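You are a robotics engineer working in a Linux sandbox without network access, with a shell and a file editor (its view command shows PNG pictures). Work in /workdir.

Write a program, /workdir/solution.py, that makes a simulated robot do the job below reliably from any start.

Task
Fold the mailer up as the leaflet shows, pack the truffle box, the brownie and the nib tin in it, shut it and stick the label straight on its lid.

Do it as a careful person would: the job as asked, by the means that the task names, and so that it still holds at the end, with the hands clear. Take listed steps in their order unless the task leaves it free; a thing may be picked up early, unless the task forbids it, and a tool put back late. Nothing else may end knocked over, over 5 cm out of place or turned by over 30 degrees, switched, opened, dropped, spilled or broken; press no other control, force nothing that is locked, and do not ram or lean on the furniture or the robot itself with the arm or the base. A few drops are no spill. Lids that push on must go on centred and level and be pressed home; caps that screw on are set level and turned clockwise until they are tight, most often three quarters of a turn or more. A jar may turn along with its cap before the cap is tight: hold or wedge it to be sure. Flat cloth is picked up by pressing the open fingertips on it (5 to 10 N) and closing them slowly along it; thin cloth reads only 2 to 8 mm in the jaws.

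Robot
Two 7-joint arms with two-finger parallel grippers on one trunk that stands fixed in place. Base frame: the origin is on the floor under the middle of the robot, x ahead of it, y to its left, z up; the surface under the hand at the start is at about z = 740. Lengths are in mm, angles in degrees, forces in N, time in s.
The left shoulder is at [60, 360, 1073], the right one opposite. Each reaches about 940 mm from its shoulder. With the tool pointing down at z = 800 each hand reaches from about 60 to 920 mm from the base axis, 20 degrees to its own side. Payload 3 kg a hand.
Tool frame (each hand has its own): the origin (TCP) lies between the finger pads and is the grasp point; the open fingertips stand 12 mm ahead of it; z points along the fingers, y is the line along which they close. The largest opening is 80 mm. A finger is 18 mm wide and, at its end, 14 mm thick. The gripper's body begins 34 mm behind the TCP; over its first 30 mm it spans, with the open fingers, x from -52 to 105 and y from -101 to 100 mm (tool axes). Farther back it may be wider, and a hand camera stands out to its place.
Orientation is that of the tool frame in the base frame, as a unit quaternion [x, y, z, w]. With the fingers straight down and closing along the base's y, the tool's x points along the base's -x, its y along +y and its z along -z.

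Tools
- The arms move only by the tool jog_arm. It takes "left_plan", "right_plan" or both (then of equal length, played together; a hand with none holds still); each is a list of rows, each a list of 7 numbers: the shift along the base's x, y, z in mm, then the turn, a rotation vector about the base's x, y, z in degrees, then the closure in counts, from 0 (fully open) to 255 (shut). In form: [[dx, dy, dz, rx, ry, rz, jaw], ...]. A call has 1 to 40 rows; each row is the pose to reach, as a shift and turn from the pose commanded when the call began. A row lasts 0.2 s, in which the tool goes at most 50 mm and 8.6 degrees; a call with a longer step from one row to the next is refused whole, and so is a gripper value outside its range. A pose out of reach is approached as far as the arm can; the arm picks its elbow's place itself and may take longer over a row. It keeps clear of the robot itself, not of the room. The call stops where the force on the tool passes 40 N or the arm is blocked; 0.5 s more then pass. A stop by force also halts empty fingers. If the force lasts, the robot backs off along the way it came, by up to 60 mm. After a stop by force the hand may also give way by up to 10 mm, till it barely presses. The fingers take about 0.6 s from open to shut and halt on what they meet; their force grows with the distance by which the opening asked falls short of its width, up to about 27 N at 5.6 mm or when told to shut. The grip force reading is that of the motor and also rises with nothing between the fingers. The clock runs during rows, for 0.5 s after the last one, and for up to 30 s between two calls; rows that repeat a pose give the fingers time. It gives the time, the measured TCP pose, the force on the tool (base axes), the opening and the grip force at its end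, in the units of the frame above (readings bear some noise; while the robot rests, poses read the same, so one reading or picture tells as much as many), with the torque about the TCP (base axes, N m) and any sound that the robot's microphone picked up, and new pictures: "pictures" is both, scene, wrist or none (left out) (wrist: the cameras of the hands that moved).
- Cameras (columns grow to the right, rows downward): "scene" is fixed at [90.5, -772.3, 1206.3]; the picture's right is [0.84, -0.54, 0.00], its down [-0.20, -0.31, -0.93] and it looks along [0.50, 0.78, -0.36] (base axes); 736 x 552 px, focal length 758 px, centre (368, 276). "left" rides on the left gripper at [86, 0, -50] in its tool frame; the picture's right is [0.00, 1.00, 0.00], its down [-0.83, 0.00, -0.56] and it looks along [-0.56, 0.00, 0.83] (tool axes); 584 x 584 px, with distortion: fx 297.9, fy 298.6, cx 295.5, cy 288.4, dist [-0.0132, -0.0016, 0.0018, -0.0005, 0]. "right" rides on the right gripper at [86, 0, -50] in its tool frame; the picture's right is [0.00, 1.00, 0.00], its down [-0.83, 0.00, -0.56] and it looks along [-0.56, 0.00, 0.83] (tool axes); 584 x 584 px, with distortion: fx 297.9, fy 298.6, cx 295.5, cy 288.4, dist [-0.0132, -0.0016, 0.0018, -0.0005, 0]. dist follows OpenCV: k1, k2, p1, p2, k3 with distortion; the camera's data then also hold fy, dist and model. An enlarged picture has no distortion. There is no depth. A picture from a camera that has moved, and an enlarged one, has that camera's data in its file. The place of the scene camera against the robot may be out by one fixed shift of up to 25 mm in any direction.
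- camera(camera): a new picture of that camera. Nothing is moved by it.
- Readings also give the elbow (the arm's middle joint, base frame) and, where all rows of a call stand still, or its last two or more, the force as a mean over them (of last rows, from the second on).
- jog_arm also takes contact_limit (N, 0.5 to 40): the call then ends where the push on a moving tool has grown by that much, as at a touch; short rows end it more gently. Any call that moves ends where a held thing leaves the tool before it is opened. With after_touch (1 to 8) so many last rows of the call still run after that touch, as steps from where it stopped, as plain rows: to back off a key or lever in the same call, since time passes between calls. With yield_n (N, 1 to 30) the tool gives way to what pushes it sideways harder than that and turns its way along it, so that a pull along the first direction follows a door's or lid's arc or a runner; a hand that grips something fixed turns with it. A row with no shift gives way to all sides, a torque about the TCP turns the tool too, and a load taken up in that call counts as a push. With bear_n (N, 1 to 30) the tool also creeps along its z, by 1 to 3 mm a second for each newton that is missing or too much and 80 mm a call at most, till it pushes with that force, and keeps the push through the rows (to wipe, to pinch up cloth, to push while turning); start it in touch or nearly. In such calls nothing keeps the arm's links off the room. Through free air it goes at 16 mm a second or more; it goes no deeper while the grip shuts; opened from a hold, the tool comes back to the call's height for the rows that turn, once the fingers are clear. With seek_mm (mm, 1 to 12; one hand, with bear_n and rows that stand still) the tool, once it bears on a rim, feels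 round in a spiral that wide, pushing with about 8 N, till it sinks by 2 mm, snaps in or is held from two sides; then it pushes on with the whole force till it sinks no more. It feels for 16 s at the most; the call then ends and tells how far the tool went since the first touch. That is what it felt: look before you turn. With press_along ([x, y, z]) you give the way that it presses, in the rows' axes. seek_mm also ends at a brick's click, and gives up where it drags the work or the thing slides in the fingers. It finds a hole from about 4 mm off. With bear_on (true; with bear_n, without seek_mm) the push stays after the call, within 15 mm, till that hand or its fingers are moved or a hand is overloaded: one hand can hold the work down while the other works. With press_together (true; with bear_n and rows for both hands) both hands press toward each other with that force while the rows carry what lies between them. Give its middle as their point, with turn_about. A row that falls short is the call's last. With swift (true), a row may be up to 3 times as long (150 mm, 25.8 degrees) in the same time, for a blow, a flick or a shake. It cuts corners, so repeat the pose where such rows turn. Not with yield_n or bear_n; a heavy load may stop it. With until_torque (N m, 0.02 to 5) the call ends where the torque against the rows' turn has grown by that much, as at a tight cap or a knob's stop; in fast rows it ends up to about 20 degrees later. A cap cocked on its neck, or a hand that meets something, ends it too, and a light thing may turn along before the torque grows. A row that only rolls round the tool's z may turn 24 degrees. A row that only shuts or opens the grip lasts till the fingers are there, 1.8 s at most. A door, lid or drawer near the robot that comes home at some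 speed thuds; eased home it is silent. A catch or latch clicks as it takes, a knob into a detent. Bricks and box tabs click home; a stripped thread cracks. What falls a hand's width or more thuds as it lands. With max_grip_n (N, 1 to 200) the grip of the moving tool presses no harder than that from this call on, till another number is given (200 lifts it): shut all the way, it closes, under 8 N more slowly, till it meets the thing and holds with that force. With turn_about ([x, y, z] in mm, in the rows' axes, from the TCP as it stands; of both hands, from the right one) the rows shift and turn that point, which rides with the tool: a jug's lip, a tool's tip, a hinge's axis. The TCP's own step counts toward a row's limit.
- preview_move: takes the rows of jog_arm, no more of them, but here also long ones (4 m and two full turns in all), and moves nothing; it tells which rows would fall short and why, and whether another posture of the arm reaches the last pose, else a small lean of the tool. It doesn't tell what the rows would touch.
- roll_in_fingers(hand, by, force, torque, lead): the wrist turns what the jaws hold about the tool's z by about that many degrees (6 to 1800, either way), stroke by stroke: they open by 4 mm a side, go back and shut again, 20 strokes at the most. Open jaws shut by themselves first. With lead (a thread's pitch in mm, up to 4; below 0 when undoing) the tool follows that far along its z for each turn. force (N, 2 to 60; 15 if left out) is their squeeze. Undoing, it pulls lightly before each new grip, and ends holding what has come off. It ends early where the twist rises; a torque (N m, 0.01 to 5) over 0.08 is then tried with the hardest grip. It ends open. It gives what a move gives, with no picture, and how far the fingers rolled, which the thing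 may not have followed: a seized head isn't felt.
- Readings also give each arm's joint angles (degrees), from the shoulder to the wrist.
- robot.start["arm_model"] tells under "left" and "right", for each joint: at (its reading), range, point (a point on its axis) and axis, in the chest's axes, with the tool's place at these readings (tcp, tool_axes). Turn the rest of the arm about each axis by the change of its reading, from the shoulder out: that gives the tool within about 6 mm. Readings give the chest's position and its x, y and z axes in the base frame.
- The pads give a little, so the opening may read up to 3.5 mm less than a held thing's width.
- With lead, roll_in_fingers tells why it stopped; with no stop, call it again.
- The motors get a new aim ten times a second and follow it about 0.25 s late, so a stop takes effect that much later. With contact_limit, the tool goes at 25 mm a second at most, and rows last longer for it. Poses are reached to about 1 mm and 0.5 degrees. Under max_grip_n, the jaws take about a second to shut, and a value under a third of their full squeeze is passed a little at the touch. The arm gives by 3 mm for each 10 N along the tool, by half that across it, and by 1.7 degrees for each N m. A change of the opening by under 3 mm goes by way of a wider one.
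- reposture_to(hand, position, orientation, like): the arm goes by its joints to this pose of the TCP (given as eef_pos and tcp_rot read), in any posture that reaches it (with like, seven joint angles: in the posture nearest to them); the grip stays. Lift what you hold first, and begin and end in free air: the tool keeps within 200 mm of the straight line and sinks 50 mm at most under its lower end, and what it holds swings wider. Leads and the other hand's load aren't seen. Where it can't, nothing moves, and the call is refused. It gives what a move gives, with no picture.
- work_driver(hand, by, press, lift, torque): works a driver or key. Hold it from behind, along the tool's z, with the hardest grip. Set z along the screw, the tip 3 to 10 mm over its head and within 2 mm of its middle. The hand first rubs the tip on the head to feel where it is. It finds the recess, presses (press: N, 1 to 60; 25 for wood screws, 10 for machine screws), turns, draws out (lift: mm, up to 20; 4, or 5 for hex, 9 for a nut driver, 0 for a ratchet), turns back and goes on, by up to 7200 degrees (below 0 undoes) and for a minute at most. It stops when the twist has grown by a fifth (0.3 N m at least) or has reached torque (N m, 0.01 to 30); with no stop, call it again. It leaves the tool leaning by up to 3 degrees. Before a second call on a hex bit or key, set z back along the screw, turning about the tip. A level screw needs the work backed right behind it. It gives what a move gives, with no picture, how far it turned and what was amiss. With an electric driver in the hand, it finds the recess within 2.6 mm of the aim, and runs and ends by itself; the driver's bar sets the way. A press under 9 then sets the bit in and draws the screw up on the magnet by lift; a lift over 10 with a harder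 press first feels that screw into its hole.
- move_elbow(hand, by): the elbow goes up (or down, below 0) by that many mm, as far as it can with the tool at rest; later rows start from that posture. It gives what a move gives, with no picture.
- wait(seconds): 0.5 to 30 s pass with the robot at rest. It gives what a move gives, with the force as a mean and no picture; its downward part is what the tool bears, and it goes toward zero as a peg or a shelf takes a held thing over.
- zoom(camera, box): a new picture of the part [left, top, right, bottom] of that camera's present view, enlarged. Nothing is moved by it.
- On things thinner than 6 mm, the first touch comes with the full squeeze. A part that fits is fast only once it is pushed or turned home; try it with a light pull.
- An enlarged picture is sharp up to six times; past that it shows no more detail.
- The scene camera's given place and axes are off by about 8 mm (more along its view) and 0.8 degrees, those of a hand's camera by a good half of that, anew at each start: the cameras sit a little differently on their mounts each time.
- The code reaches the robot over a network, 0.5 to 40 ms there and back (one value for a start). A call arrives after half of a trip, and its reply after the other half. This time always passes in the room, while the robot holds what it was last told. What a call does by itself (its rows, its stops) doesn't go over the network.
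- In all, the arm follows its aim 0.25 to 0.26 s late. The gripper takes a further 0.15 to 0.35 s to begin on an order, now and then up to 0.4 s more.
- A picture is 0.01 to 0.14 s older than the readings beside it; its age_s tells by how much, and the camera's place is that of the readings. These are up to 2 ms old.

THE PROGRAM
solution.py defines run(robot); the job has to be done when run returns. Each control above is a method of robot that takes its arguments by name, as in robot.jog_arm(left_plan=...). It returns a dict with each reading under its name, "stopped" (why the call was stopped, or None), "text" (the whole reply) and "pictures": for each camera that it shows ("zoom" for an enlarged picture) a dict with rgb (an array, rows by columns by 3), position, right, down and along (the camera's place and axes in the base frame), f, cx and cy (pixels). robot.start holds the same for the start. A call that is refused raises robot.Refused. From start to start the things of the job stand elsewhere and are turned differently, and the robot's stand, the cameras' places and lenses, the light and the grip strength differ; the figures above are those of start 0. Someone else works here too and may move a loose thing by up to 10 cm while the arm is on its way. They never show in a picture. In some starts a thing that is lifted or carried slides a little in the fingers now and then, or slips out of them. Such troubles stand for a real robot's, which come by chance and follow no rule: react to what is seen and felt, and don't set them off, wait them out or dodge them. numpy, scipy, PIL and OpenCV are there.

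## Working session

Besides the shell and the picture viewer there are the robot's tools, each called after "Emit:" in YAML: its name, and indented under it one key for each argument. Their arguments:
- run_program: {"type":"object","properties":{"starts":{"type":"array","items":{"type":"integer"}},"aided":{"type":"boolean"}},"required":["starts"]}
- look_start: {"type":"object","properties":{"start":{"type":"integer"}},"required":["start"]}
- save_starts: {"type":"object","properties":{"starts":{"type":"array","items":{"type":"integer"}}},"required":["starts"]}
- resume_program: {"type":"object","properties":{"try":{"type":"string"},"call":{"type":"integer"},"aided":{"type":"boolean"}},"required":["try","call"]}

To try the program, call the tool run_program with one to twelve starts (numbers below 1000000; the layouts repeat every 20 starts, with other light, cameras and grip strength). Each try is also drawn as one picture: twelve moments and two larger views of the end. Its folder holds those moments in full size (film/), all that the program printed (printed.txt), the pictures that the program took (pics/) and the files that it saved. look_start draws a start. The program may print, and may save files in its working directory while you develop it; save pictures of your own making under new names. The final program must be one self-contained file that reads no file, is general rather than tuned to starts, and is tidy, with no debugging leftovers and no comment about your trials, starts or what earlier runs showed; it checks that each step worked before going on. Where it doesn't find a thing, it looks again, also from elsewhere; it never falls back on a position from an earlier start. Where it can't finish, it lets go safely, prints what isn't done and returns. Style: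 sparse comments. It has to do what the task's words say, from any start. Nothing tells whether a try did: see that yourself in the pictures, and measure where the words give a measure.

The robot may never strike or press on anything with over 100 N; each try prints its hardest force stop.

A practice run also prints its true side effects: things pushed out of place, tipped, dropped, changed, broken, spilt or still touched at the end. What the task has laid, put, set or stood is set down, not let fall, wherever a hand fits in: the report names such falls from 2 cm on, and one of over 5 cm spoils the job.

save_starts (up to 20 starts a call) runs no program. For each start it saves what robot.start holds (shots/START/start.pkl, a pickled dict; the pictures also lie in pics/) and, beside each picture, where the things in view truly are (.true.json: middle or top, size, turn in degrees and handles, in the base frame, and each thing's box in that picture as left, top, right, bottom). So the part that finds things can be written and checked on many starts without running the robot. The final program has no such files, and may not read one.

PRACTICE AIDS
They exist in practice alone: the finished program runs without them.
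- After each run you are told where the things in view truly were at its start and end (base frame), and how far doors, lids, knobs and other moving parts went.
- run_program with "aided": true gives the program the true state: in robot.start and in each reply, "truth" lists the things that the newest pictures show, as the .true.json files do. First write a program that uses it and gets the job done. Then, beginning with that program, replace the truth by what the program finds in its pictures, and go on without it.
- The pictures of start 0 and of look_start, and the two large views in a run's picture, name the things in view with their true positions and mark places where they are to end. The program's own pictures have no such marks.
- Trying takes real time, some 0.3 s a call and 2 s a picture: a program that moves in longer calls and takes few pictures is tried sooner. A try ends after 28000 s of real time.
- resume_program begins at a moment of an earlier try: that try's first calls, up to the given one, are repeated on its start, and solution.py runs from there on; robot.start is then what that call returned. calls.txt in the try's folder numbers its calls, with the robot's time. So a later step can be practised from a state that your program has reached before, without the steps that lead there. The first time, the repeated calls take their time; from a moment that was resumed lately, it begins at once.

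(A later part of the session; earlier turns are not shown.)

Emit:
run_program:
  starts: [222,223,226,228]
  aided: true

```text
start 222: the program ran to its end; ended at 326 s after 189 calls; force stops 0; side effects: none; picture: runs/059_start222/film.png
truly, at the start (base frame, mm): mailer middle [388.0, -58.0, 741.0], turned -68.0 degrees; truffle box middle [657.0, 182.0, 770.0], turned 89.0 degrees; mailer inside top [391.0, -56.0, 743.0], turned -68.0 degrees; brownie middle [659.0, 267.0, 761.0], turned 92.0 degrees; nib tin middle [661.0, 349.0, 763.0], turned 179.0 degrees; label middle [568.0, -399.0, 815.0], turned -88.0 degrees; mailer leaflet middle [848.0, -147.0, 873.0], turned -100.0 degrees; mailer left lid wing middle [506.0, 109.0, 741.0], turned to 0.0 degrees (shut 90.0, open 0.0); mailer right lid wing middle [589.0, -93.0, 741.0], turned to 0.0 degrees (shut 90.0, open 0.0); mailer right back ear middle [512.0, -136.0, 741.0], turned to 0.0 degrees (shut 90.0, open 0.0); mailer left back ear middle [421.0, 86.0, 741.0], turned to 0.0 degrees (shut 90.0, open 0.0); small beech board middle [659.0, 267.0, 746.0], turned 179.0 degrees; label feeder middle [611.0, -397.0, 777.0], turned -88.0 degrees; mailer right inner wall middle [462.0, -239.0, 741.0], turned to 0.0 degrees (shut 90.0, open 0.0); mailer right wall top middle [450.0, -208.0, 741.0], turned to 0.0 degrees (shut 90.0, open 0.0); mailer left inner wall middle [313.0, 124.0, 741.0], turned to 0.0 degrees (shut 90.0, open 0.0)
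truly, at the end (base frame, mm): mailer middle [436.0, -19.0, 768.0], turned -91.0 degrees; truffle box middle [657.0, 182.0, 770.0], turned 89.0 degrees; mailer inside top [440.0, -19.0, 768.0], turned -91.0 degrees; brownie middle [659.0, 267.0, 761.0], turned 92.0 degrees; nib tin middle [661.0, 349.0, 763.0], turned 179.0 degrees; label middle [568.0, -399.0, 815.0], turned -88.0 degrees; mailer left front ear middle [395.0, 102.0, 823.0], turned to -0.8 degrees (shut 90.0, open 0.0); mailer right front ear middle [389.0, -138.0, 823.0], turned to -0.8 degrees (shut 90.0, open 0.0); mailer left inner wall middle [440.0, 177.0, 767.0], turned to 0.0 degrees (shut 90.0, open 0.0); mailer right inner wall middle [431.0, -215.0, 768.0], turned to -0.0 degrees (shut 90.0, open 0.0); mailer left wall top middle [440.0, 144.0, 768.0], turned to -1.5 degrees (shut 90.0, open 0.0); mailer right wall top middle [432.0, -182.0, 768.0], turned to 0.2 degrees (shut 90.0, open 0.0); mailer left outer wall middle [439.0, 110.0, 768.0], turned to -0.1 degrees (shut 90.0, open 0.0); mailer right outer wall middle [433.0, -148.0, 768.0], turned to 0.1 degrees (shut 90.0, open 0.0); mailer left back ear middle [518.0, 99.0, 742.0], turned to 0.2 degrees (shut 90.0, open 0.0); mailer right back ear middle [512.0, -141.0, 742.0], turned to 0.6 degrees (shut 90.0, open 0.0)
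truly, parts that move: mailer left lid wing turns from 90 (shut) to 0 (open) degrees: 0 at the start, 0 to 0.1 on the way, 0.1 at the end; mailer right lid wing turns from 90 (shut) to 0 (open) degrees: 0 at the start, -0.2 to 11.2 on the way, 1.2 at the end; mailer right back ear turns from 90 (shut) to 0 (open) degrees: 0 at the start, 0 to 0.6 on the way, 0.6 at the end; mailer left back ear turns from 90 (shut) to 0 (open) degrees: 0 at the start, -0.1 to 0.2 on the way, 0.2 at the end; mailer right inner wall turns from 90 (shut) to 0 (open) degrees: 0 at the start, 0 to 0 on the way, -0 at the end; mailer right wall top turns from 90 (shut) to 0 (open) degrees: 0 at the start, 0 to 0.2 on the way, 0.2 at the end; mailer left inner wall turns from 90 (shut) to 0 (open) degrees: 0 at the start, -0.2 to 2 on the way, 0 at the end; mailer right outer wall turns from 90 (shut) to 0 (open) degrees: -0 at the start, -0 to 0.4 on the way, 0.1 at the end

start 223: the program ran to its end; ended at 706 s after 409 calls; force stops 0; side effects: none; picture: runs/059_start223/film.png
truly, at the start (base frame, mm): mailer middle [468.0, -3.0, 741.0], turned -111.0 degrees; truffle box middle [679.0, 227.0, 770.0], turned 128.0 degrees; mailer inside top [472.0, -4.0, 743.0], turned -111.0 degrees; brownie middle [627.0, 294.0, 761.0], turned 131.0 degrees; nib tin middle [576.0, 358.0, 763.0], turned -142.0 degrees; label middle [606.0, -348.0, 815.0], turned -108.0 degrees; mailer left inner wall middle [538.0, 181.0, 741.0], turned to 0.0 degrees (shut 90.0, open 0.0); mailer left front ear middle [431.0, 140.0, 741.0], turned to -0.0 degrees (shut 90.0, open 0.0); mailer left wall top middle [526.0, 150.0, 741.0], turned to 0.0 degrees (shut 90.0, open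 0.0); mailer left outer wall middle [514.0, 118.0, 741.0], turned to -0.0 degrees (shut 90.0, open 0.0); small beech board middle [627.0, 294.0, 746.0], turned -142.0 degrees; mailer left back ear middle [591.0, 79.0, 741.0], turned to 0.0 degrees (shut 90.0, open 0.0); mailer front wall middle [387.0, 28.0, 741.0], turned to 0.0 degrees (shut 90.0, open 0.0); mailer right back ear middle [506.0, -145.0, 741.0], turned to 0.0 degrees (shut 90.0, open 0.0); mailer back wall middle [550.0, -33.0, 741.0], turned to -0.0 degrees (shut 90.0, open 0.0); mailer right outer wall middle [423.0, -123.0, 741.0], turned to -0.0 degrees (shut 90.0, open 0.0)
truly, at the end (base frame, mm): mailer middle [462.0, 57.0, 741.0], turned -97.0 degrees; label middle [458.0, 39.0, 802.0], turned -97.0 degrees; mailer left wall top middle [474.0, 151.0, 803.0], turned to 88.6 degrees (shut 90.0, open 0.0); mailer right wall top middle [450.0, -37.0, 803.0], turned to 89.7 degrees (shut 90.0, open 0.0); mailer right outer wall middle [449.0, -41.0, 772.0], turned to 89.5 degrees (shut 90.0, open 0.0); mailer right inner wall middle [450.0, -34.0, 773.0], turned to 89.6 degrees (shut 90.0, open 0.0); mailer left outer wall middle [475.0, 155.0, 772.0], turned to 89.6 degrees (shut 90.0, open 0.0); mailer right lid wing middle [451.0, -28.0, 778.0], turned to 93.0 degrees (shut 90.0, open 0.0); mailer right front ear middle [417.0, -33.0, 772.0], turned to 89.5 degrees (shut 90.0, open 0.0); mailer left front ear middle [442.0, 155.0, 772.0], turned to 89.8 degrees (shut 90.0, open 0.0); mailer left lid wing middle [474.0, 142.0, 778.0], turned to 93.5 degrees (shut 90.0, open 0.0); mailer left inner wall middle [474.0, 148.0, 773.0], turned to 90.7 degrees (shut 90.0, open 0.0); small beech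 board middle [627.0, 294.0, 746.0], turned -142.0 degrees; mailer lid middle [462.0, 57.0, 800.0], turned to 91.2 degrees (shut 90.0, open 0.0); label feeder middle [647.0, -361.0, 777.0], turned -108.0 degrees; mailer front wall middle [405.0, 64.0, 772.0], turned to 88.0 degrees (shut 90.0, open 0.0)
truly, parts that move: mailer left inner wall turns from 90 (shut) to 0 (open) degrees: 0 at the start, 0 to 109.9 on the way, 90.7 at the end; mailer left front ear turns from 90 (shut) to 0 (open) degrees: -0 at the start, -6.4 to 172 on the way, 89.8 at the end; mailer left wall top turns from 90 (shut) to 0 (open) degrees: 0 at the start, -0.5 to 93.3 on the way, 88.6 at the end; mailer left outer wall turns from 90 (shut) to 0 (open) degrees: -0 at the start, -0.1 to 90.5 on the way, 89.6 at the end; mailer left back ear turns from 90 (shut) to 0 (open) degrees: 0 at the start, -31.4 to 172 on the way, 90 at the end; mailer front wall turns from 90 (shut) to 0 (open) degrees: 0 at the start, 0 to 138 on the way, 88 at the end; mailer right back ear turns from 90 (shut) to 0 (open) degrees: 0 at the start, -31.4 to 172 on the way, 89.5 at the end; mailer back wall turns from 90 (shut) to 0 (open) degrees: -0 at the start, -0 to 149.2 on the way, 91.2 at the end

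start 226: the program ran to its end; ended at 674 s after 395 calls; force stops 0; side effects: none; picture: runs/059_start226/film.png
truly, at the start (base frame, mm): mailer middle [570.0, -112.0, 741.0], turned 46.0 degrees; truffle box middle [547.0, 356.0, 770.0], turned 27.0 degrees; mailer inside top [567.0, -109.0, 743.0], turned 46.0 degrees; brownie middle [623.0, 394.0, 761.0], turned 30.0 degrees; nib tin middle [697.0, 431.0, 763.0], turned 117.0 degrees; label middle [599.0, -327.0, 815.0], turned -104.0 degrees; small beech board middle [623.0, 394.0, 746.0], turned 117.0 degrees; mailer front wall middle [632.0, -172.0, 741.0], turned to 0.0 degrees (shut 90.0, open 0.0); mailer left front ear middle [548.0, -257.0, 741.0], turned to -0.0 degrees (shut 90.0, open 0.0); label feeder middle [640.0, -337.0, 777.0], turned -104.0 degrees; mailer left outer wall middle [480.0, -204.0, 741.0], turned to -0.0 degrees (shut 90.0, open 0.0); mailer left wall top middle [456.0, -228.0, 741.0], turned to 0.0 degrees (shut 90.0, open 0.0); mailer back wall middle [508.0, -51.0, 741.0], turned to -0.0 degrees (shut 90.0, open 0.0); mailer left inner wall middle [433.0, -252.0, 741.0], turned to 0.0 degrees (shut 90.0, open 0.0); mailer left back ear middle [425.0, -137.0, 741.0], turned to 0.0 degrees (shut 90.0, open 0.0); mailer right front ear middle [715.0, -86.0, 741.0], turned to -0.0 degrees (shut 90.0, open 0.0)
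truly, at the end (base frame, mm): label middle [467.0, 65.0, 802.0], turned -92.0 degrees; mailer left wall top middle [471.0, 179.0, 803.0], turned to 87.5 degrees (shut 90.0, open 0.0); mailer right wall top middle [469.0, -12.0, 803.0], turned to 88.9 degrees (shut 90.0, open 0.0); mailer right outer wall middle [469.0, -15.0, 772.0], turned to 89.5 degrees (shut 90.0, open 0.0); mailer right front ear middle [437.0, -11.0, 771.0], turned to 89.5 degrees (shut 90.0, open 0.0); mailer left outer wall middle [471.0, 182.0, 772.0], turned to 89.5 degrees (shut 90.0, open 0.0); mailer right inner wall middle [469.0, -8.0, 773.0], turned to 90.4 degrees (shut 90.0, open 0.0); mailer right lid wing middle [470.0, -2.0, 778.0], turned to 94.1 degrees (shut 90.0, open 0.0); mailer left front ear middle [438.0, 179.0, 771.0], turned to 89.5 degrees (shut 90.0, open 0.0); mailer left lid wing middle [472.0, 169.0, 778.0], turned to 93.3 degrees (shut 90.0, open 0.0); mailer left inner wall middle [471.0, 175.0, 773.0], turned to 91.8 degrees (shut 90.0, open 0.0); label feeder middle [641.0, -337.0, 777.0], turned -104.0 degrees; mailer lid middle [470.0, 83.0, 800.0], turned to 91.4 degrees (shut 90.0, open 0.0); small beech board middle [623.0, 394.0, 746.0], turned 117.0 degrees; mailer front wall middle [412.0, 84.0, 772.0], turned to 88.3 degrees (shut 90.0, open 0.0); mailer tuck flap middle [416.0, 84.0, 771.0], turned to 88.1 degrees (shut 90.0, open 0.0)
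truly, parts that move: mailer front wall turns from 90 (shut) to 0 (open) degrees: 0 at the start, 0 to 136.6 on the way, 88.3 at the end; mailer left front ear turns from 90 (shut) to 0 (open) degrees: -0 at the start, -3.9 to 172 on the way, 89.5 at the end; mailer left outer wall turns from 90 (shut) to 0 (open) degrees: -0 at the start, -0.1 to 90.5 on the way, 89.5 at the end; mailer left wall top turns from 90 (shut) to 0 (open) degrees: 0 at the start, -0.3 to 88 on the way, 87.5 at the end; mailer back wall turns from 90 (shut) to 0 (open) degrees: -0 at the start, -0.1 to 149.9 on the way, 91 at the end; mailer left inner wall turns from 90 (shut) to 0 (open) degrees: 0 at the start, 0 to 110.6 on the way, 91.8 at the end; mailer left back ear turns from 90 (shut) to 0 (open) degrees: 0 at the start, -34.2 to 172 on the way, 89.5 at the end; mailer right front ear turns from 90 (shut) to 0 (open) degrees: -0 at the start, -3.9 to 172 on the way, 89.5 at the end

start 228: the program ran to its end; ended at 613 s after 372 calls; force stops 0; side effects: none; picture: runs/059_start228/film.png
truly, at the start (base frame, mm): mailer middle [466.0, 16.0, 741.0], turned -112.0 degrees; truffle box middle [739.0, 457.0, 770.0], turned -106.0 degrees; mailer inside top [470.0, 14.0, 743.0], turned -112.0 degrees; brownie middle [716.0, 375.0, 761.0], turned -103.0 degrees; nib tin middle [693.0, 297.0, 763.0], turned -16.0 degrees; label middle [598.0, -343.0, 815.0], turned -80.0 degrees; mailer right back ear middle [501.0, -128.0, 741.0], turned to 0.0 degrees (shut 90.0, open 0.0); mailer back wall middle [547.0, -17.0, 741.0], turned to -0.0 degrees (shut 90.0, open 0.0); mailer right outer wall middle [418.0, -104.0, 741.0], turned to -0.0 degrees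 (shut 90.0, open 0.0); small beech board middle [716.0, 375.0, 746.0], turned -16.0 degrees; mailer right wall top middle [405.0, -135.0, 741.0], turned to 0.0 degrees (shut 90.0, open 0.0); mailer right front ear middle [342.0, -63.0, 741.0], turned to -0.0 degrees (shut 90.0, open 0.0); mailer right lid wing middle [586.0, -151.0, 741.0], turned to 0.0 degrees (shut 90.0, open 0.0); mailer right inner wall middle [393.0, -166.0, 741.0], turned to 0.0 degrees (shut 90.0, open 0.0); mailer front wall middle [386.0, 48.0, 741.0], turned to 0.0 degrees (shut 90.0, open 0.0); mailer lid middle [626.0, -49.0, 741.0], turned to -0.0 degrees (shut 90.0, open 0.0)
truly, at the end (base frame, mm): label middle [464.0, 48.0, 802.0], turned -88.0 degrees; mailer left wall top middle [465.0, 167.0, 803.0], turned to 88.4 degrees (shut 90.0, open 0.0); mailer right wall top middle [464.0, -24.0, 803.0], turned to 89.9 degrees (shut 90.0, open 0.0); mailer right outer wall middle [464.0, -27.0, 772.0], turned to 89.5 degrees (shut 90.0, open 0.0); mailer left outer wall middle [465.0, 170.0, 772.0], turned to 89.5 degrees (shut 90.0, open 0.0); mailer left front ear middle [433.0, 167.0, 771.0], turned to 89.5 degrees (shut 90.0, open 0.0); mailer left lid wing middle [466.0, 157.0, 778.0], turned to 94.1 degrees (shut 90.0, open 0.0); mailer left inner wall middle [465.0, 163.0, 773.0], turned to 91.0 degrees (shut 90.0, open 0.0); mailer right inner wall middle [464.0, -20.0, 773.0], turned to 89.4 degrees (shut 90.0, open 0.0); mailer right front ear middle [432.0, -23.0, 771.0], turned to 89.5 degrees (shut 90.0, open 0.0); mailer right lid wing middle [465.0, -14.0, 778.0], turned to 93.3 degrees (shut 90.0, open 0.0); label feeder middle [640.0, -335.0, 777.0], turned -80.0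 degrees; mailer lid middle [465.0, 71.0, 800.0], turned to 91.2 degrees (shut 90.0, open 0.0); mailer front wall middle [408.0, 72.0, 772.0], turned to 88.9 degrees (shut 90.0, open 0.0); mailer tuck flap middle [411.0, 72.0, 771.0], turned to 88.3 degrees (shut 90.0, open 0.0); mailer back wall middle [521.0, 71.0, 772.0], turned to 91.2 degrees (shut 90.0, open 0.0)
truly, parts that move: mailer right back ear turns from 90 (shut) to 0 (open) degrees: 0 at the start, -32.3 to 172 on the way, 89.5 at the end; mailer back wall turns from 90 (shut) to 0 (open) degrees: -0 at the start, -0 to 149.4 on the way, 91.2 at the end; mailer right outer wall turns from 90 (shut) to 0 (open) degrees: -0 at the start, -0 to 90.5 on the way, 89.5 at the end; mailer right wall top turns from 90 (shut) to 0 (open) degrees: 0 at the start, 0 to 97.7 on the way, 89.9 at the end; mailer right front ear turns from 90 (shut) to 0 (open) degrees: -0 at the start, -6.1 to 172 on the way, 89.5 at the end; mailer right lid wing turns from 90 (shut) to 0 (open) degrees: 0 at the start, -6.8 to 172 on the way, 93.3 at the end; mailer right inner wall turns from 90 (shut) to 0 (open) degrees: 0 at the start, 0 to 108.2 on the way, 89.4 at the end; mailer front wall turns from 90 (shut) to 0 (open) degrees: 0 at the start, 0 to 137.8 on the way, 88.9 at the end
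```

```bash
cd /workdir; ./S 059 170 12; ./L 059_start222 'fold the back' 'xxxx' 150 | head -70; grep -h elbow runs/059*/log.txt | grep -v move_elbow | cut -c1-120 | head -30
```

```text
## runs/059_start222
TROUBLE fold the back wall: the mailer is not seen as expected
TROUBLE fold the back wall: the mailer is not seen as expected
TROUBLE fold the back wall: the mailer is not seen as expected
TROUBLE fold the back wall: the mailer is not seen as expected
TROUBLE fold the back wall: the mailer is not seen as expected
TROUBLE fold the back wall: the mailer is not seen as expected
END t=326 bro[218 290 21]3 tru[217 205 30]0 nib[219 372 23]-90 lab[ 139 -378 75]3 Lid=3 Tuc=0 lInn=0 rInn=-0
## runs/059_start223
230] set_down+3 l w=18.5 r box[611 260 770 168 0] !!STOP row 16 (left hand): the held thing left the tool
TROUBLE pack the truffle box: the truffle box slipped out of the fingers
TROUBLE pack the truffle box: the truffle box is not where it was
357] close_lid+20 (l[0 1 2]) rF=[-2 -1 3] !!STOP row 3 (right hand): the held thing left the tool
END t=706 bro[ 0 7 12]-1 tru[-1 55 21]-1 nib[ -1 -43 14]-53 lab[ -2 -18 62]0 Lid=91 Tuc=88 lInn=91 rInn=90
## runs/059_start226
END t=674 bro[ 3 9 12]1 tru[ 2 56 21]0 nib[ 1 -44 14]27 lab[ -3 -18 62]-1 Lid=91 Tuc=88 lInn=92 rInn=90
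## runs/059_start228
END t=613 bro[ 2 5 12]0 tru[-1 55 21]0 nib[ -2 -43 14]74 lab[ -1 -23 62]2 Lid=91 Tuc=88 lInn=91 rInn=89
=== fold the back wall call 64 t=86
 raise_lid+6 0.84/335 [427. -17. -1.] err[1.9 -0.6 -0.2]
69] raise_lid+12 lF=[0 1 5]
70] raise_lid+12 lF=[-2 1 9]
71] raise_lid+12 lF=[-7 4 21]
 raise_lid+13 0.96/128 [427. -19. -1.] err[1.3 -1.6 -0.2]
78] lift_edge+8 (l[-5 3 20]) rF=[3 1 0]
79] lift_edge+8 (l[-5 3 21]) rF=[4 1 -1]
80] lift_edge+8 (l[-6 4 20]) rF=[5 0 0]
81] lift_edge+14 (l[-6 4 21]) rF=[7 -2 0]
82] lift_edge+14 (l[-6 4 21]) rF=[8 -4 0] Bac=6 Lid=6 rWin=4
83] lift_edge+14 (l[-6 4 21]) rF=[7 -2 1] Bac=10 Lid=8
84] lift_edge+14 (l[-6 3 19]) rF=[6 -2 1] Bac=14 Lid=12 rWin=9
85] lift_edge+14 (l[-5 4 20]) rF=[5 -4 1] Bac=20
86] lift_edge+14 (l[-7 4 19]) rF=[4 -2 2] Bac=26
87] raise_lid+26 (l[-5 2 20]) r Bac=5
 raise_lid+29 0.90/125 [427. -19. -2.] err[1.3 -1.4 -0.6] Lid=0/14 rWin=0/11
89] raise_lid+15 (l[-4 1 20]) r Lid=-2 rWin=-0
94] lift_edge+8 (l[-5 2 20]) rF=[3 1 1]
95] lift_edge+8 (l[-5 2 20]) rF=[5 -1 1]
96] lift_edge+8 (l[-5 2 19]) rF=[5 -1 1]
97] lift_edge+14 (l[-5 2 19]) rF=[5 -2 0] Bac=11 Lid=2
98] lift_edge+14 (l[-5 1 20]) rF=[5 -1 1] Bac=18 Lid=6 rWin=4
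99] lift_edge+14 (l[-5 1 20]) rF=[5 -2 1] Bac=27 Lid=11
100] lift_edge+14 (l[-5 2 19]) rF=[6 -1 2] Bac=38
101] lift_edge+14 (l[-4 1 18]) rF=[3 -3 1] Bac=48
102] raise_lid+21 (l[-5 1 19]) rF=[2 0 3] Bac=67
103] raise_lid+22 (l[-5 0 18]) rF=[1 -2 1] Bac=42 Lid=3
104] raise_lid+26 (l[-4 1 19]) r Bac=28
 raise_lid+29 0.91/113 [427. -19. -2.] err[0.5 -1.3 0.3] Bac=28/28
106] fold_back+5 l maile[434 -18 769 -2 29]
 fold_back+8 0.18/340 [429. -21. -2.] err[-5. -3.3 0.3] !!ERR
 fold_back+8 0.63/534 [429. -19. -2.] err[-4.9 -0.6 0.4] !!ERR Fro=104/75 Bac=0/28
 fold_back+8 0.08/359 [415. -26. -7.] err[-18.8 -8. -4.8] !!ERR
 fold_back+8 0.14/507 [420. -25. -5.] err[-13.6 -6.8 -3. ] !!ERR Fro=97/75 Bac=7/28 Lid=-1/3
110] fold_back+9 lF=[0 -1 3] maile[430 -18 757 -2 16]
111] fold_back+9 lF=[0 0 4]
112] fold_back+9 lF=[-4 2 9]
113] fold_back+9 lF=[-7 1 18] lTop=-3
 fold_back+10 0.36/216 [427. -20. -1.] err[-3. -2.5 1.2] Fro=104/75 Bac=6/27
 fold_back+10 0.40/192 [427. -21. -1.] err[-3. -2.5 1.2] Fro=88/75 Bac=6/27
 fold_back+10 0.45/211 [428. -21. -1.] err[-2. -2.7 1. ] Fro=104/75 Bac=10/27
 fold_back+10 0.42/232 [428. -21. -1.] err[-2.1 -2.7 1.1] Fro=110/75 Bac=10/27
TROUBLE fold the back wall: the mailer is not seen as expected
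117] clear_hands+11 l maile[436 -19 768 -1 28]
 clear_hands+14 0.75/589 [430. -18. -2.] err[-5.7 0.7 -0.6] !!ERR Fro=93/75 Bac=1/28 Lid=-1/3
=== fold the back wall call 123 t=175
 raise_lid+6 0.43/348 [431. -20. -2.] err[-4.8 -1.4 -0.5] !!ERR Fro=93/75 Bac=1/28 Lid=-1/3
 raise_lid+6 0.43/348 [431. -20. -2.] err[-4.8 -1.4 -0.5] !!ERR Fro=93/75 Bac=1/28 Lid=-1/3
 raise_lid+6 0.30/396 [475. -14. -2.] err[39.3 4.8 -0.9] !!ERR Fro=94/75 Bac=-3/28 Lid=-2/3
 raise_lid+6 0.30/398 [475. -14. -2.] err[39.3 4.7 -0.9] !!ERR Fro=100/75 Bac=-3/28 Lid=-2/3
TROUBLE fold the back wall: the mailer is not seen as expected
 elbow left [ 44 -5 -39] [ 8 -3 -4 136 63 65 53] [ 118 357 1395] tcp [-0.2 0.1 0.4] 1.9s 
134] park+9 reposture_to
 clear_hands+14 0.73/590 [431. -19. -2.] err[-5.4 0.2 -0.6] !!ERR Fro=93/75 Bac=1/28 Lid=-1/3
=== fold the back wall call 136 t=203
 raise_lid+6 0.41/340 [431. -20. -2.] err[-4.5 -1.1 -0.5] !!ERR Fro=93/75 Bac=1/28 Lid=-1/3
 raise_lid+6 0.41/340 [431. -20. -2.] err[-4.5 -1.1 -0.5] !!ERR Fro=93/75 Bac=1/28 Lid=-1/3
 raise_lid+6 0.29/389 [476. -13. -2.] err[40.2 6.4 -0.8] !!ERR Fro=93/75 Bac=-3/28 Lid=-2/3
 raise_lid+6 0.29/392 [476. -13. -2.] err[40.1 6.4 -0.8] !!ERR Fro=106/75 Bac=-3/28 Lid=-2/3
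TROUBLE fold the back wall: the mailer is not seen as expected
 clear_hands+14 0.74/590 [431. -19. -2.] err[-5.3 0.3 -0.5] !!ERR Fro=93/75 Bac=1/28 Lid=-1/3
=== fold the back wall call 148 t=232
 raise_lid+6 0.42/345 [431. -20. -2.] err[-4.8 -1.2 -0.6] !!ERR Fro=93/75 Bac=1/28 Lid=-1/3
 raise_lid+6 0.41/355 [431. -20. -2.] err[-4.8 -1.2 -0.6] !!ERR Fro=117/75 Bac=1/28 Lid=-1/3
 raise_lid+6 0.30/395 [475. -15. -2.] err[39.1 4.3 -0.9] !!ERR Fro=93/75 Bac=-2/28 Lid=-2/3
 raise_lid+6 0.31/399 [475. -15. -2.] err[39. 4.2 -0.8] !!ERR Fro=107/75 Bac=-2/28 Lid=-2/3
TROUBLE fold the back wall: the mailer is not seen as expected
 elbow left [ 75 -12 -69] [ 60 -7 -54 137 60 60 55] [ 121 385 1393] tcp [ 0. -0.2 0. ] 1.2s 
159] park+8 move_elbow
   elbow right [ 59 -14 -46] [ 36 -10 -21 159  -7  30  22] [  93 -373 1398] tcp [ 0.2  0.2 -0.5] 1.4s 
   elbow left [ 44  -5 -39] [  8  -3  -4 136  63  65  53] [ 118  357 1395] tcp [-0.2  0.1  0.4] 1.9s 
   elbow left [ 75 -12 -69] [ 60  -7 -54 137  60  60  55] [ 121  385 1393] tcp [ 0.  -0.2  0. ] 1.2s 
   elbow left [ 60  -7 -54] [ 10  -4  -6 137  63  64  53] [ 120  358 1394] tcp [ 0.1  0.2 -0.1] 2.1s 
   elbow right [ 38  -8 -38] [  0  -6  -2 139  62  66  52] [ 105 -360 1398] tcp [-0.1 -0.2  0.5] 1.9s 
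   elbow left [ 81 -14 -75] [ 74  -9 -69 137  57  58  56] [ 128  400 1389] tcp [0.1 0.1 0. ] 1.0s 
   elbow left [ 74  -9 -69] [ 11  -3  -7 136  63  65  52] [ 123  357 1394] tcp [-0.2  0.1  0.5] 2.6s 
   elbow right [ 42  18 -31] [ 13  15  -1 125  37  35  82] [ 220 -325 1355] tcp [ 0.  -0.4 -0.1] 1.5s 
   elbow right [  7  24 -20] [  7  24 -20 135  94  58 -62] [ 261 -361 1329] tcp [0.  0.2 0.1] 0.9s 
   elbow right [ 43  40 -20] [ 37  39 -12 101  48  35  87] [ 279 -216 1265] tcp [ 0.7 -0.2 -0.8] 1.0s 
   elbow left [ 16  32 -24] [  5  30 -12 106   9  43 -17] [ 295  351 1301] tcp [-0.4  0.3 -0.9] 1.1s 
   elbow left [ 10  36 -20] [  2  34 -12 125  81  87  19] [ 307  370 1285] tcp [ 0.  -0.3  0. ] 1.0s 
   elbow right [ 34  24 -23] [ 34  24 -23 113  45  44  77] [ 245 -273 1329] tcp [-0.2  0.1  0.1] 0.8s 
   elbow right [ 32  24 -20] [ 32  24 -20 113  44  43  78] [ 245 -276 1327] tcp [0.  0.1 0.2] 0.8s 
   elbow right [ 37  -2 -43] [  5  -1 -11 154  70  59  32] [ 130 -368 1389] tcp [-0.1  0.1 -0.1] 2.0s 
   elbow left [ 28   8 -36] [ -5   7  -2 146  65  63  30] [ 180  378 1379] tcp [ 0.2  0.4 -0.5] 1.7s 
```

View /workdir/runs/059_start222/film.png

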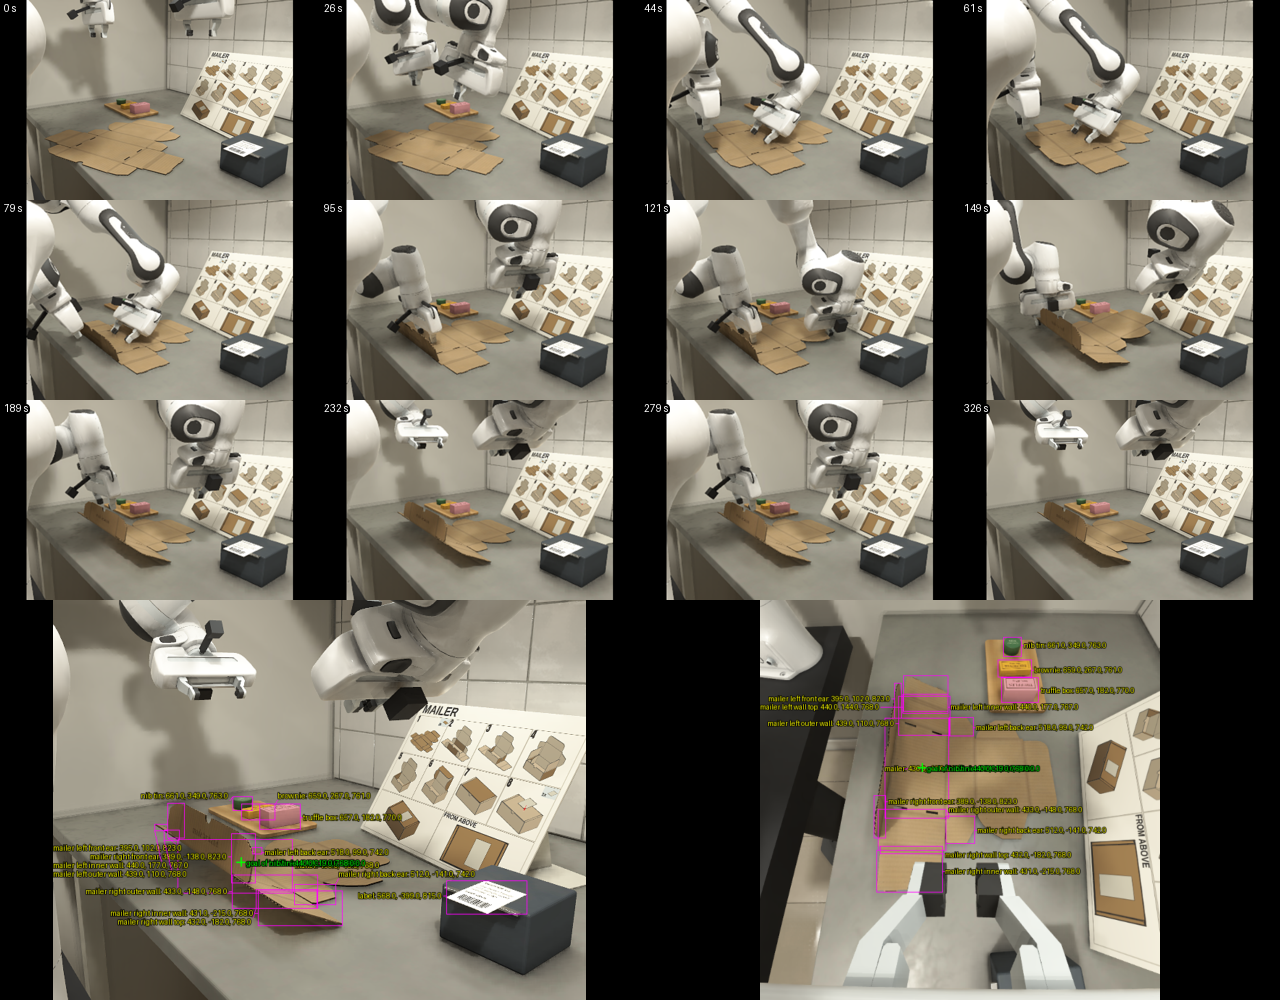

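```bash
cd /workdir; for d in runs/05[2-9]*; do [ -f $d/log.txt ] && echo "$d $(grep -E 'fit mailer fold_back\+8' $d/log.txt | head -1 | cut -c1-110) $(grep -E 'fold_back\+[3-9] .*maile' $d/log.txt | head -2 | grep -o 'maile\[.*\]' | tr '\n' ' ') $(grep -E 'fit mailer raise_lid\+29' $d/log.txt | tail -1 | grep -o 'Bac.*')"; done; ./L 059_start223 'close_lid' 'stick' 150 | head -20
```

```text
runs/052_start145  fit mailer fold_back+8 0.83/355 [413. -51. 8.] err[1. -0.2 0.1]  Bac=29/29
runs/052_start149  fit mailer fold_back+8 0.78/343 [398. -50. 8.] err[-0.1 -1.7 -0.2]  Bac=30/29
runs/052_start153  fit mailer fold_back+8 0.70/371 [479. -42. 4.] err[1.2 -2.8 0.6]  Bac=29/29
runs/052_start156  fit mailer fold_back+8 0.84/333 [440. -50. 12.] err[2.1 -0.8 0.3]  Bac=30/29
runs/052_start164   
runs/052_start172  fit mailer fold_back+8 0.70/340 [402. -5. 3.] err[1.6 -3.5 0.1] !!ERR  Bac=29/28
runs/053_start145   
runs/053_start149   
runs/054_start149   
runs/054_start153   
runs/055_start172   
runs/056_start165  fit mailer fold_back+8 0.19/368 [417. -57. 7.] err[-3.8 -5.6 -0.3] !!ERR maile[421 -51 769 7 29] maile[418 -51 757 6 15]  Bac=30/29
runs/056_start184  fit mailer fold_back+8 0.76/350 [480. -24. 10.] err[1.1 -0.4 -0.3]  Bac=29/29
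runs/056_start189  fit mailer fold_back+8 0.80/359 [407. -47. 6.] err[0.2 -2.3 0.2]  Bac=30/29
runs/056_start192  fit mailer fold_back+8 0.70/334 [413. -19. 10.] err[1.2 -3.2 0.3]  Bac=29/29
runs/057_start201  fit mailer fold_back+8 0.79/339 [407. -5. 1.] err[-0.7 -2.5 -0.1]  Bac=29/29
runs/057_start207  fit mailer fold_back+8 0.84/346 [495. -37. -4.] err[0.4 -0.4 0.3]  Bac=28/29
runs/057_start210  fit mailer fold_back+8 0.73/327 [399. 68. -5.] err[0.8 -0.8 -0.3]  Bac=29/29
runs/057_start214  fit mailer fold_back+8 0.68/371 [387. -14. -4.] err[-0.6 -1.9 0.2]  Bac=30/29
runs/059_start222  fit mailer fold_back+8 0.18/340 [429. -21. -2.] err[-5. -3.3 0.3] !!ERR maile[434 -18 769 -2 29] maile[430 -18 757 -2 16]  Bac=28/28
runs/059_start223  fit mailer fold_back+8 0.80/355 [451. -15. -2.] err[-0.5 -2.1 0. ]  Bac=29/29
runs/059_start226  fit mailer fold_back+8 0.81/340 [424. 68. 1.] err[0.6 0.3 -0.4]  Bac=30/29
runs/059_start228  fit mailer fold_back+8 0.79/343 [484. 7. 2.] err[1.5 -0.7 -0.3]  Bac=29/29
350] close_lid+13 (l[0 1 16]) r Bac=89
352] close_lid+16 (l[0 1 17]) r Lid=48
353] close_lid+17 (l[0 0 18]) rF=[1 1 2] brown[484 68 752 179 0]
354] close_lid+20 (l[1 2 17]) r Tuc=77
355] close_lid+20 (l[0 1 18]) r Tuc=95
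356] close_lid+20 (l[0 0 16]) rF=[-3 -1 3] Lid=52 Tuc=105
357] close_lid+20 (l[0 1 2]) rF=[-2 -1 3] !!STOP row 3 (right hand): the held thing left the tool; the commanded pose is now the measured one [467. 40
358] close_lid+20 (l[2 2 2]) rF=[-3 -2 5] Tuc=108 maile[489 62 741 1 0] brown[489 69 752 -179 0] box[486 116 761 -179 0] tin[489 18 754 -51 0]
359] close_lid+20 (l[3 3 2]) rF=[-4 -2 7] Lid=57
360] close_lid+20 (l[0 1 2]) rF=[1 0 6] Lid=64 Tuc=105
361] close_lid+21 (l[-2 2 2]) rF=[3 -1 2] Lid=75 Tuc=100 maile[462 58 741 -7 0] brown[463 65 752 172 0] box[468 113 761 172 0] tin[456 14 754 -60 0]
362] close_lid+22 (l[1 0 2]) rF=[1 -2 2] Lid=85 Tuc=94
364] close_lid+23 (l[0 0 0]) rF=[-1 -2 10] Lid=91 Tuc=89
365] close_lid+24 wait (l[1 1 1]) (r[0 -2 10])
 check_shut+10 0.31/437 [480. 57. -7.] err[18. 0.1 0.2] !!ERR
 check_shut+10 0.38/486 [474. 59. -4.] err[12. 1.9 2.6] !!ERR Fro=77/88 Bac=101/91 Lid=117/91 Tuc=86/89 lWin=94/94 rWin=76/93
 check_shut+10 0.97/437 [461. 59. -7.] err[-1.4 2.3 -0.4]
=== stick the label on call 370 t=631
```

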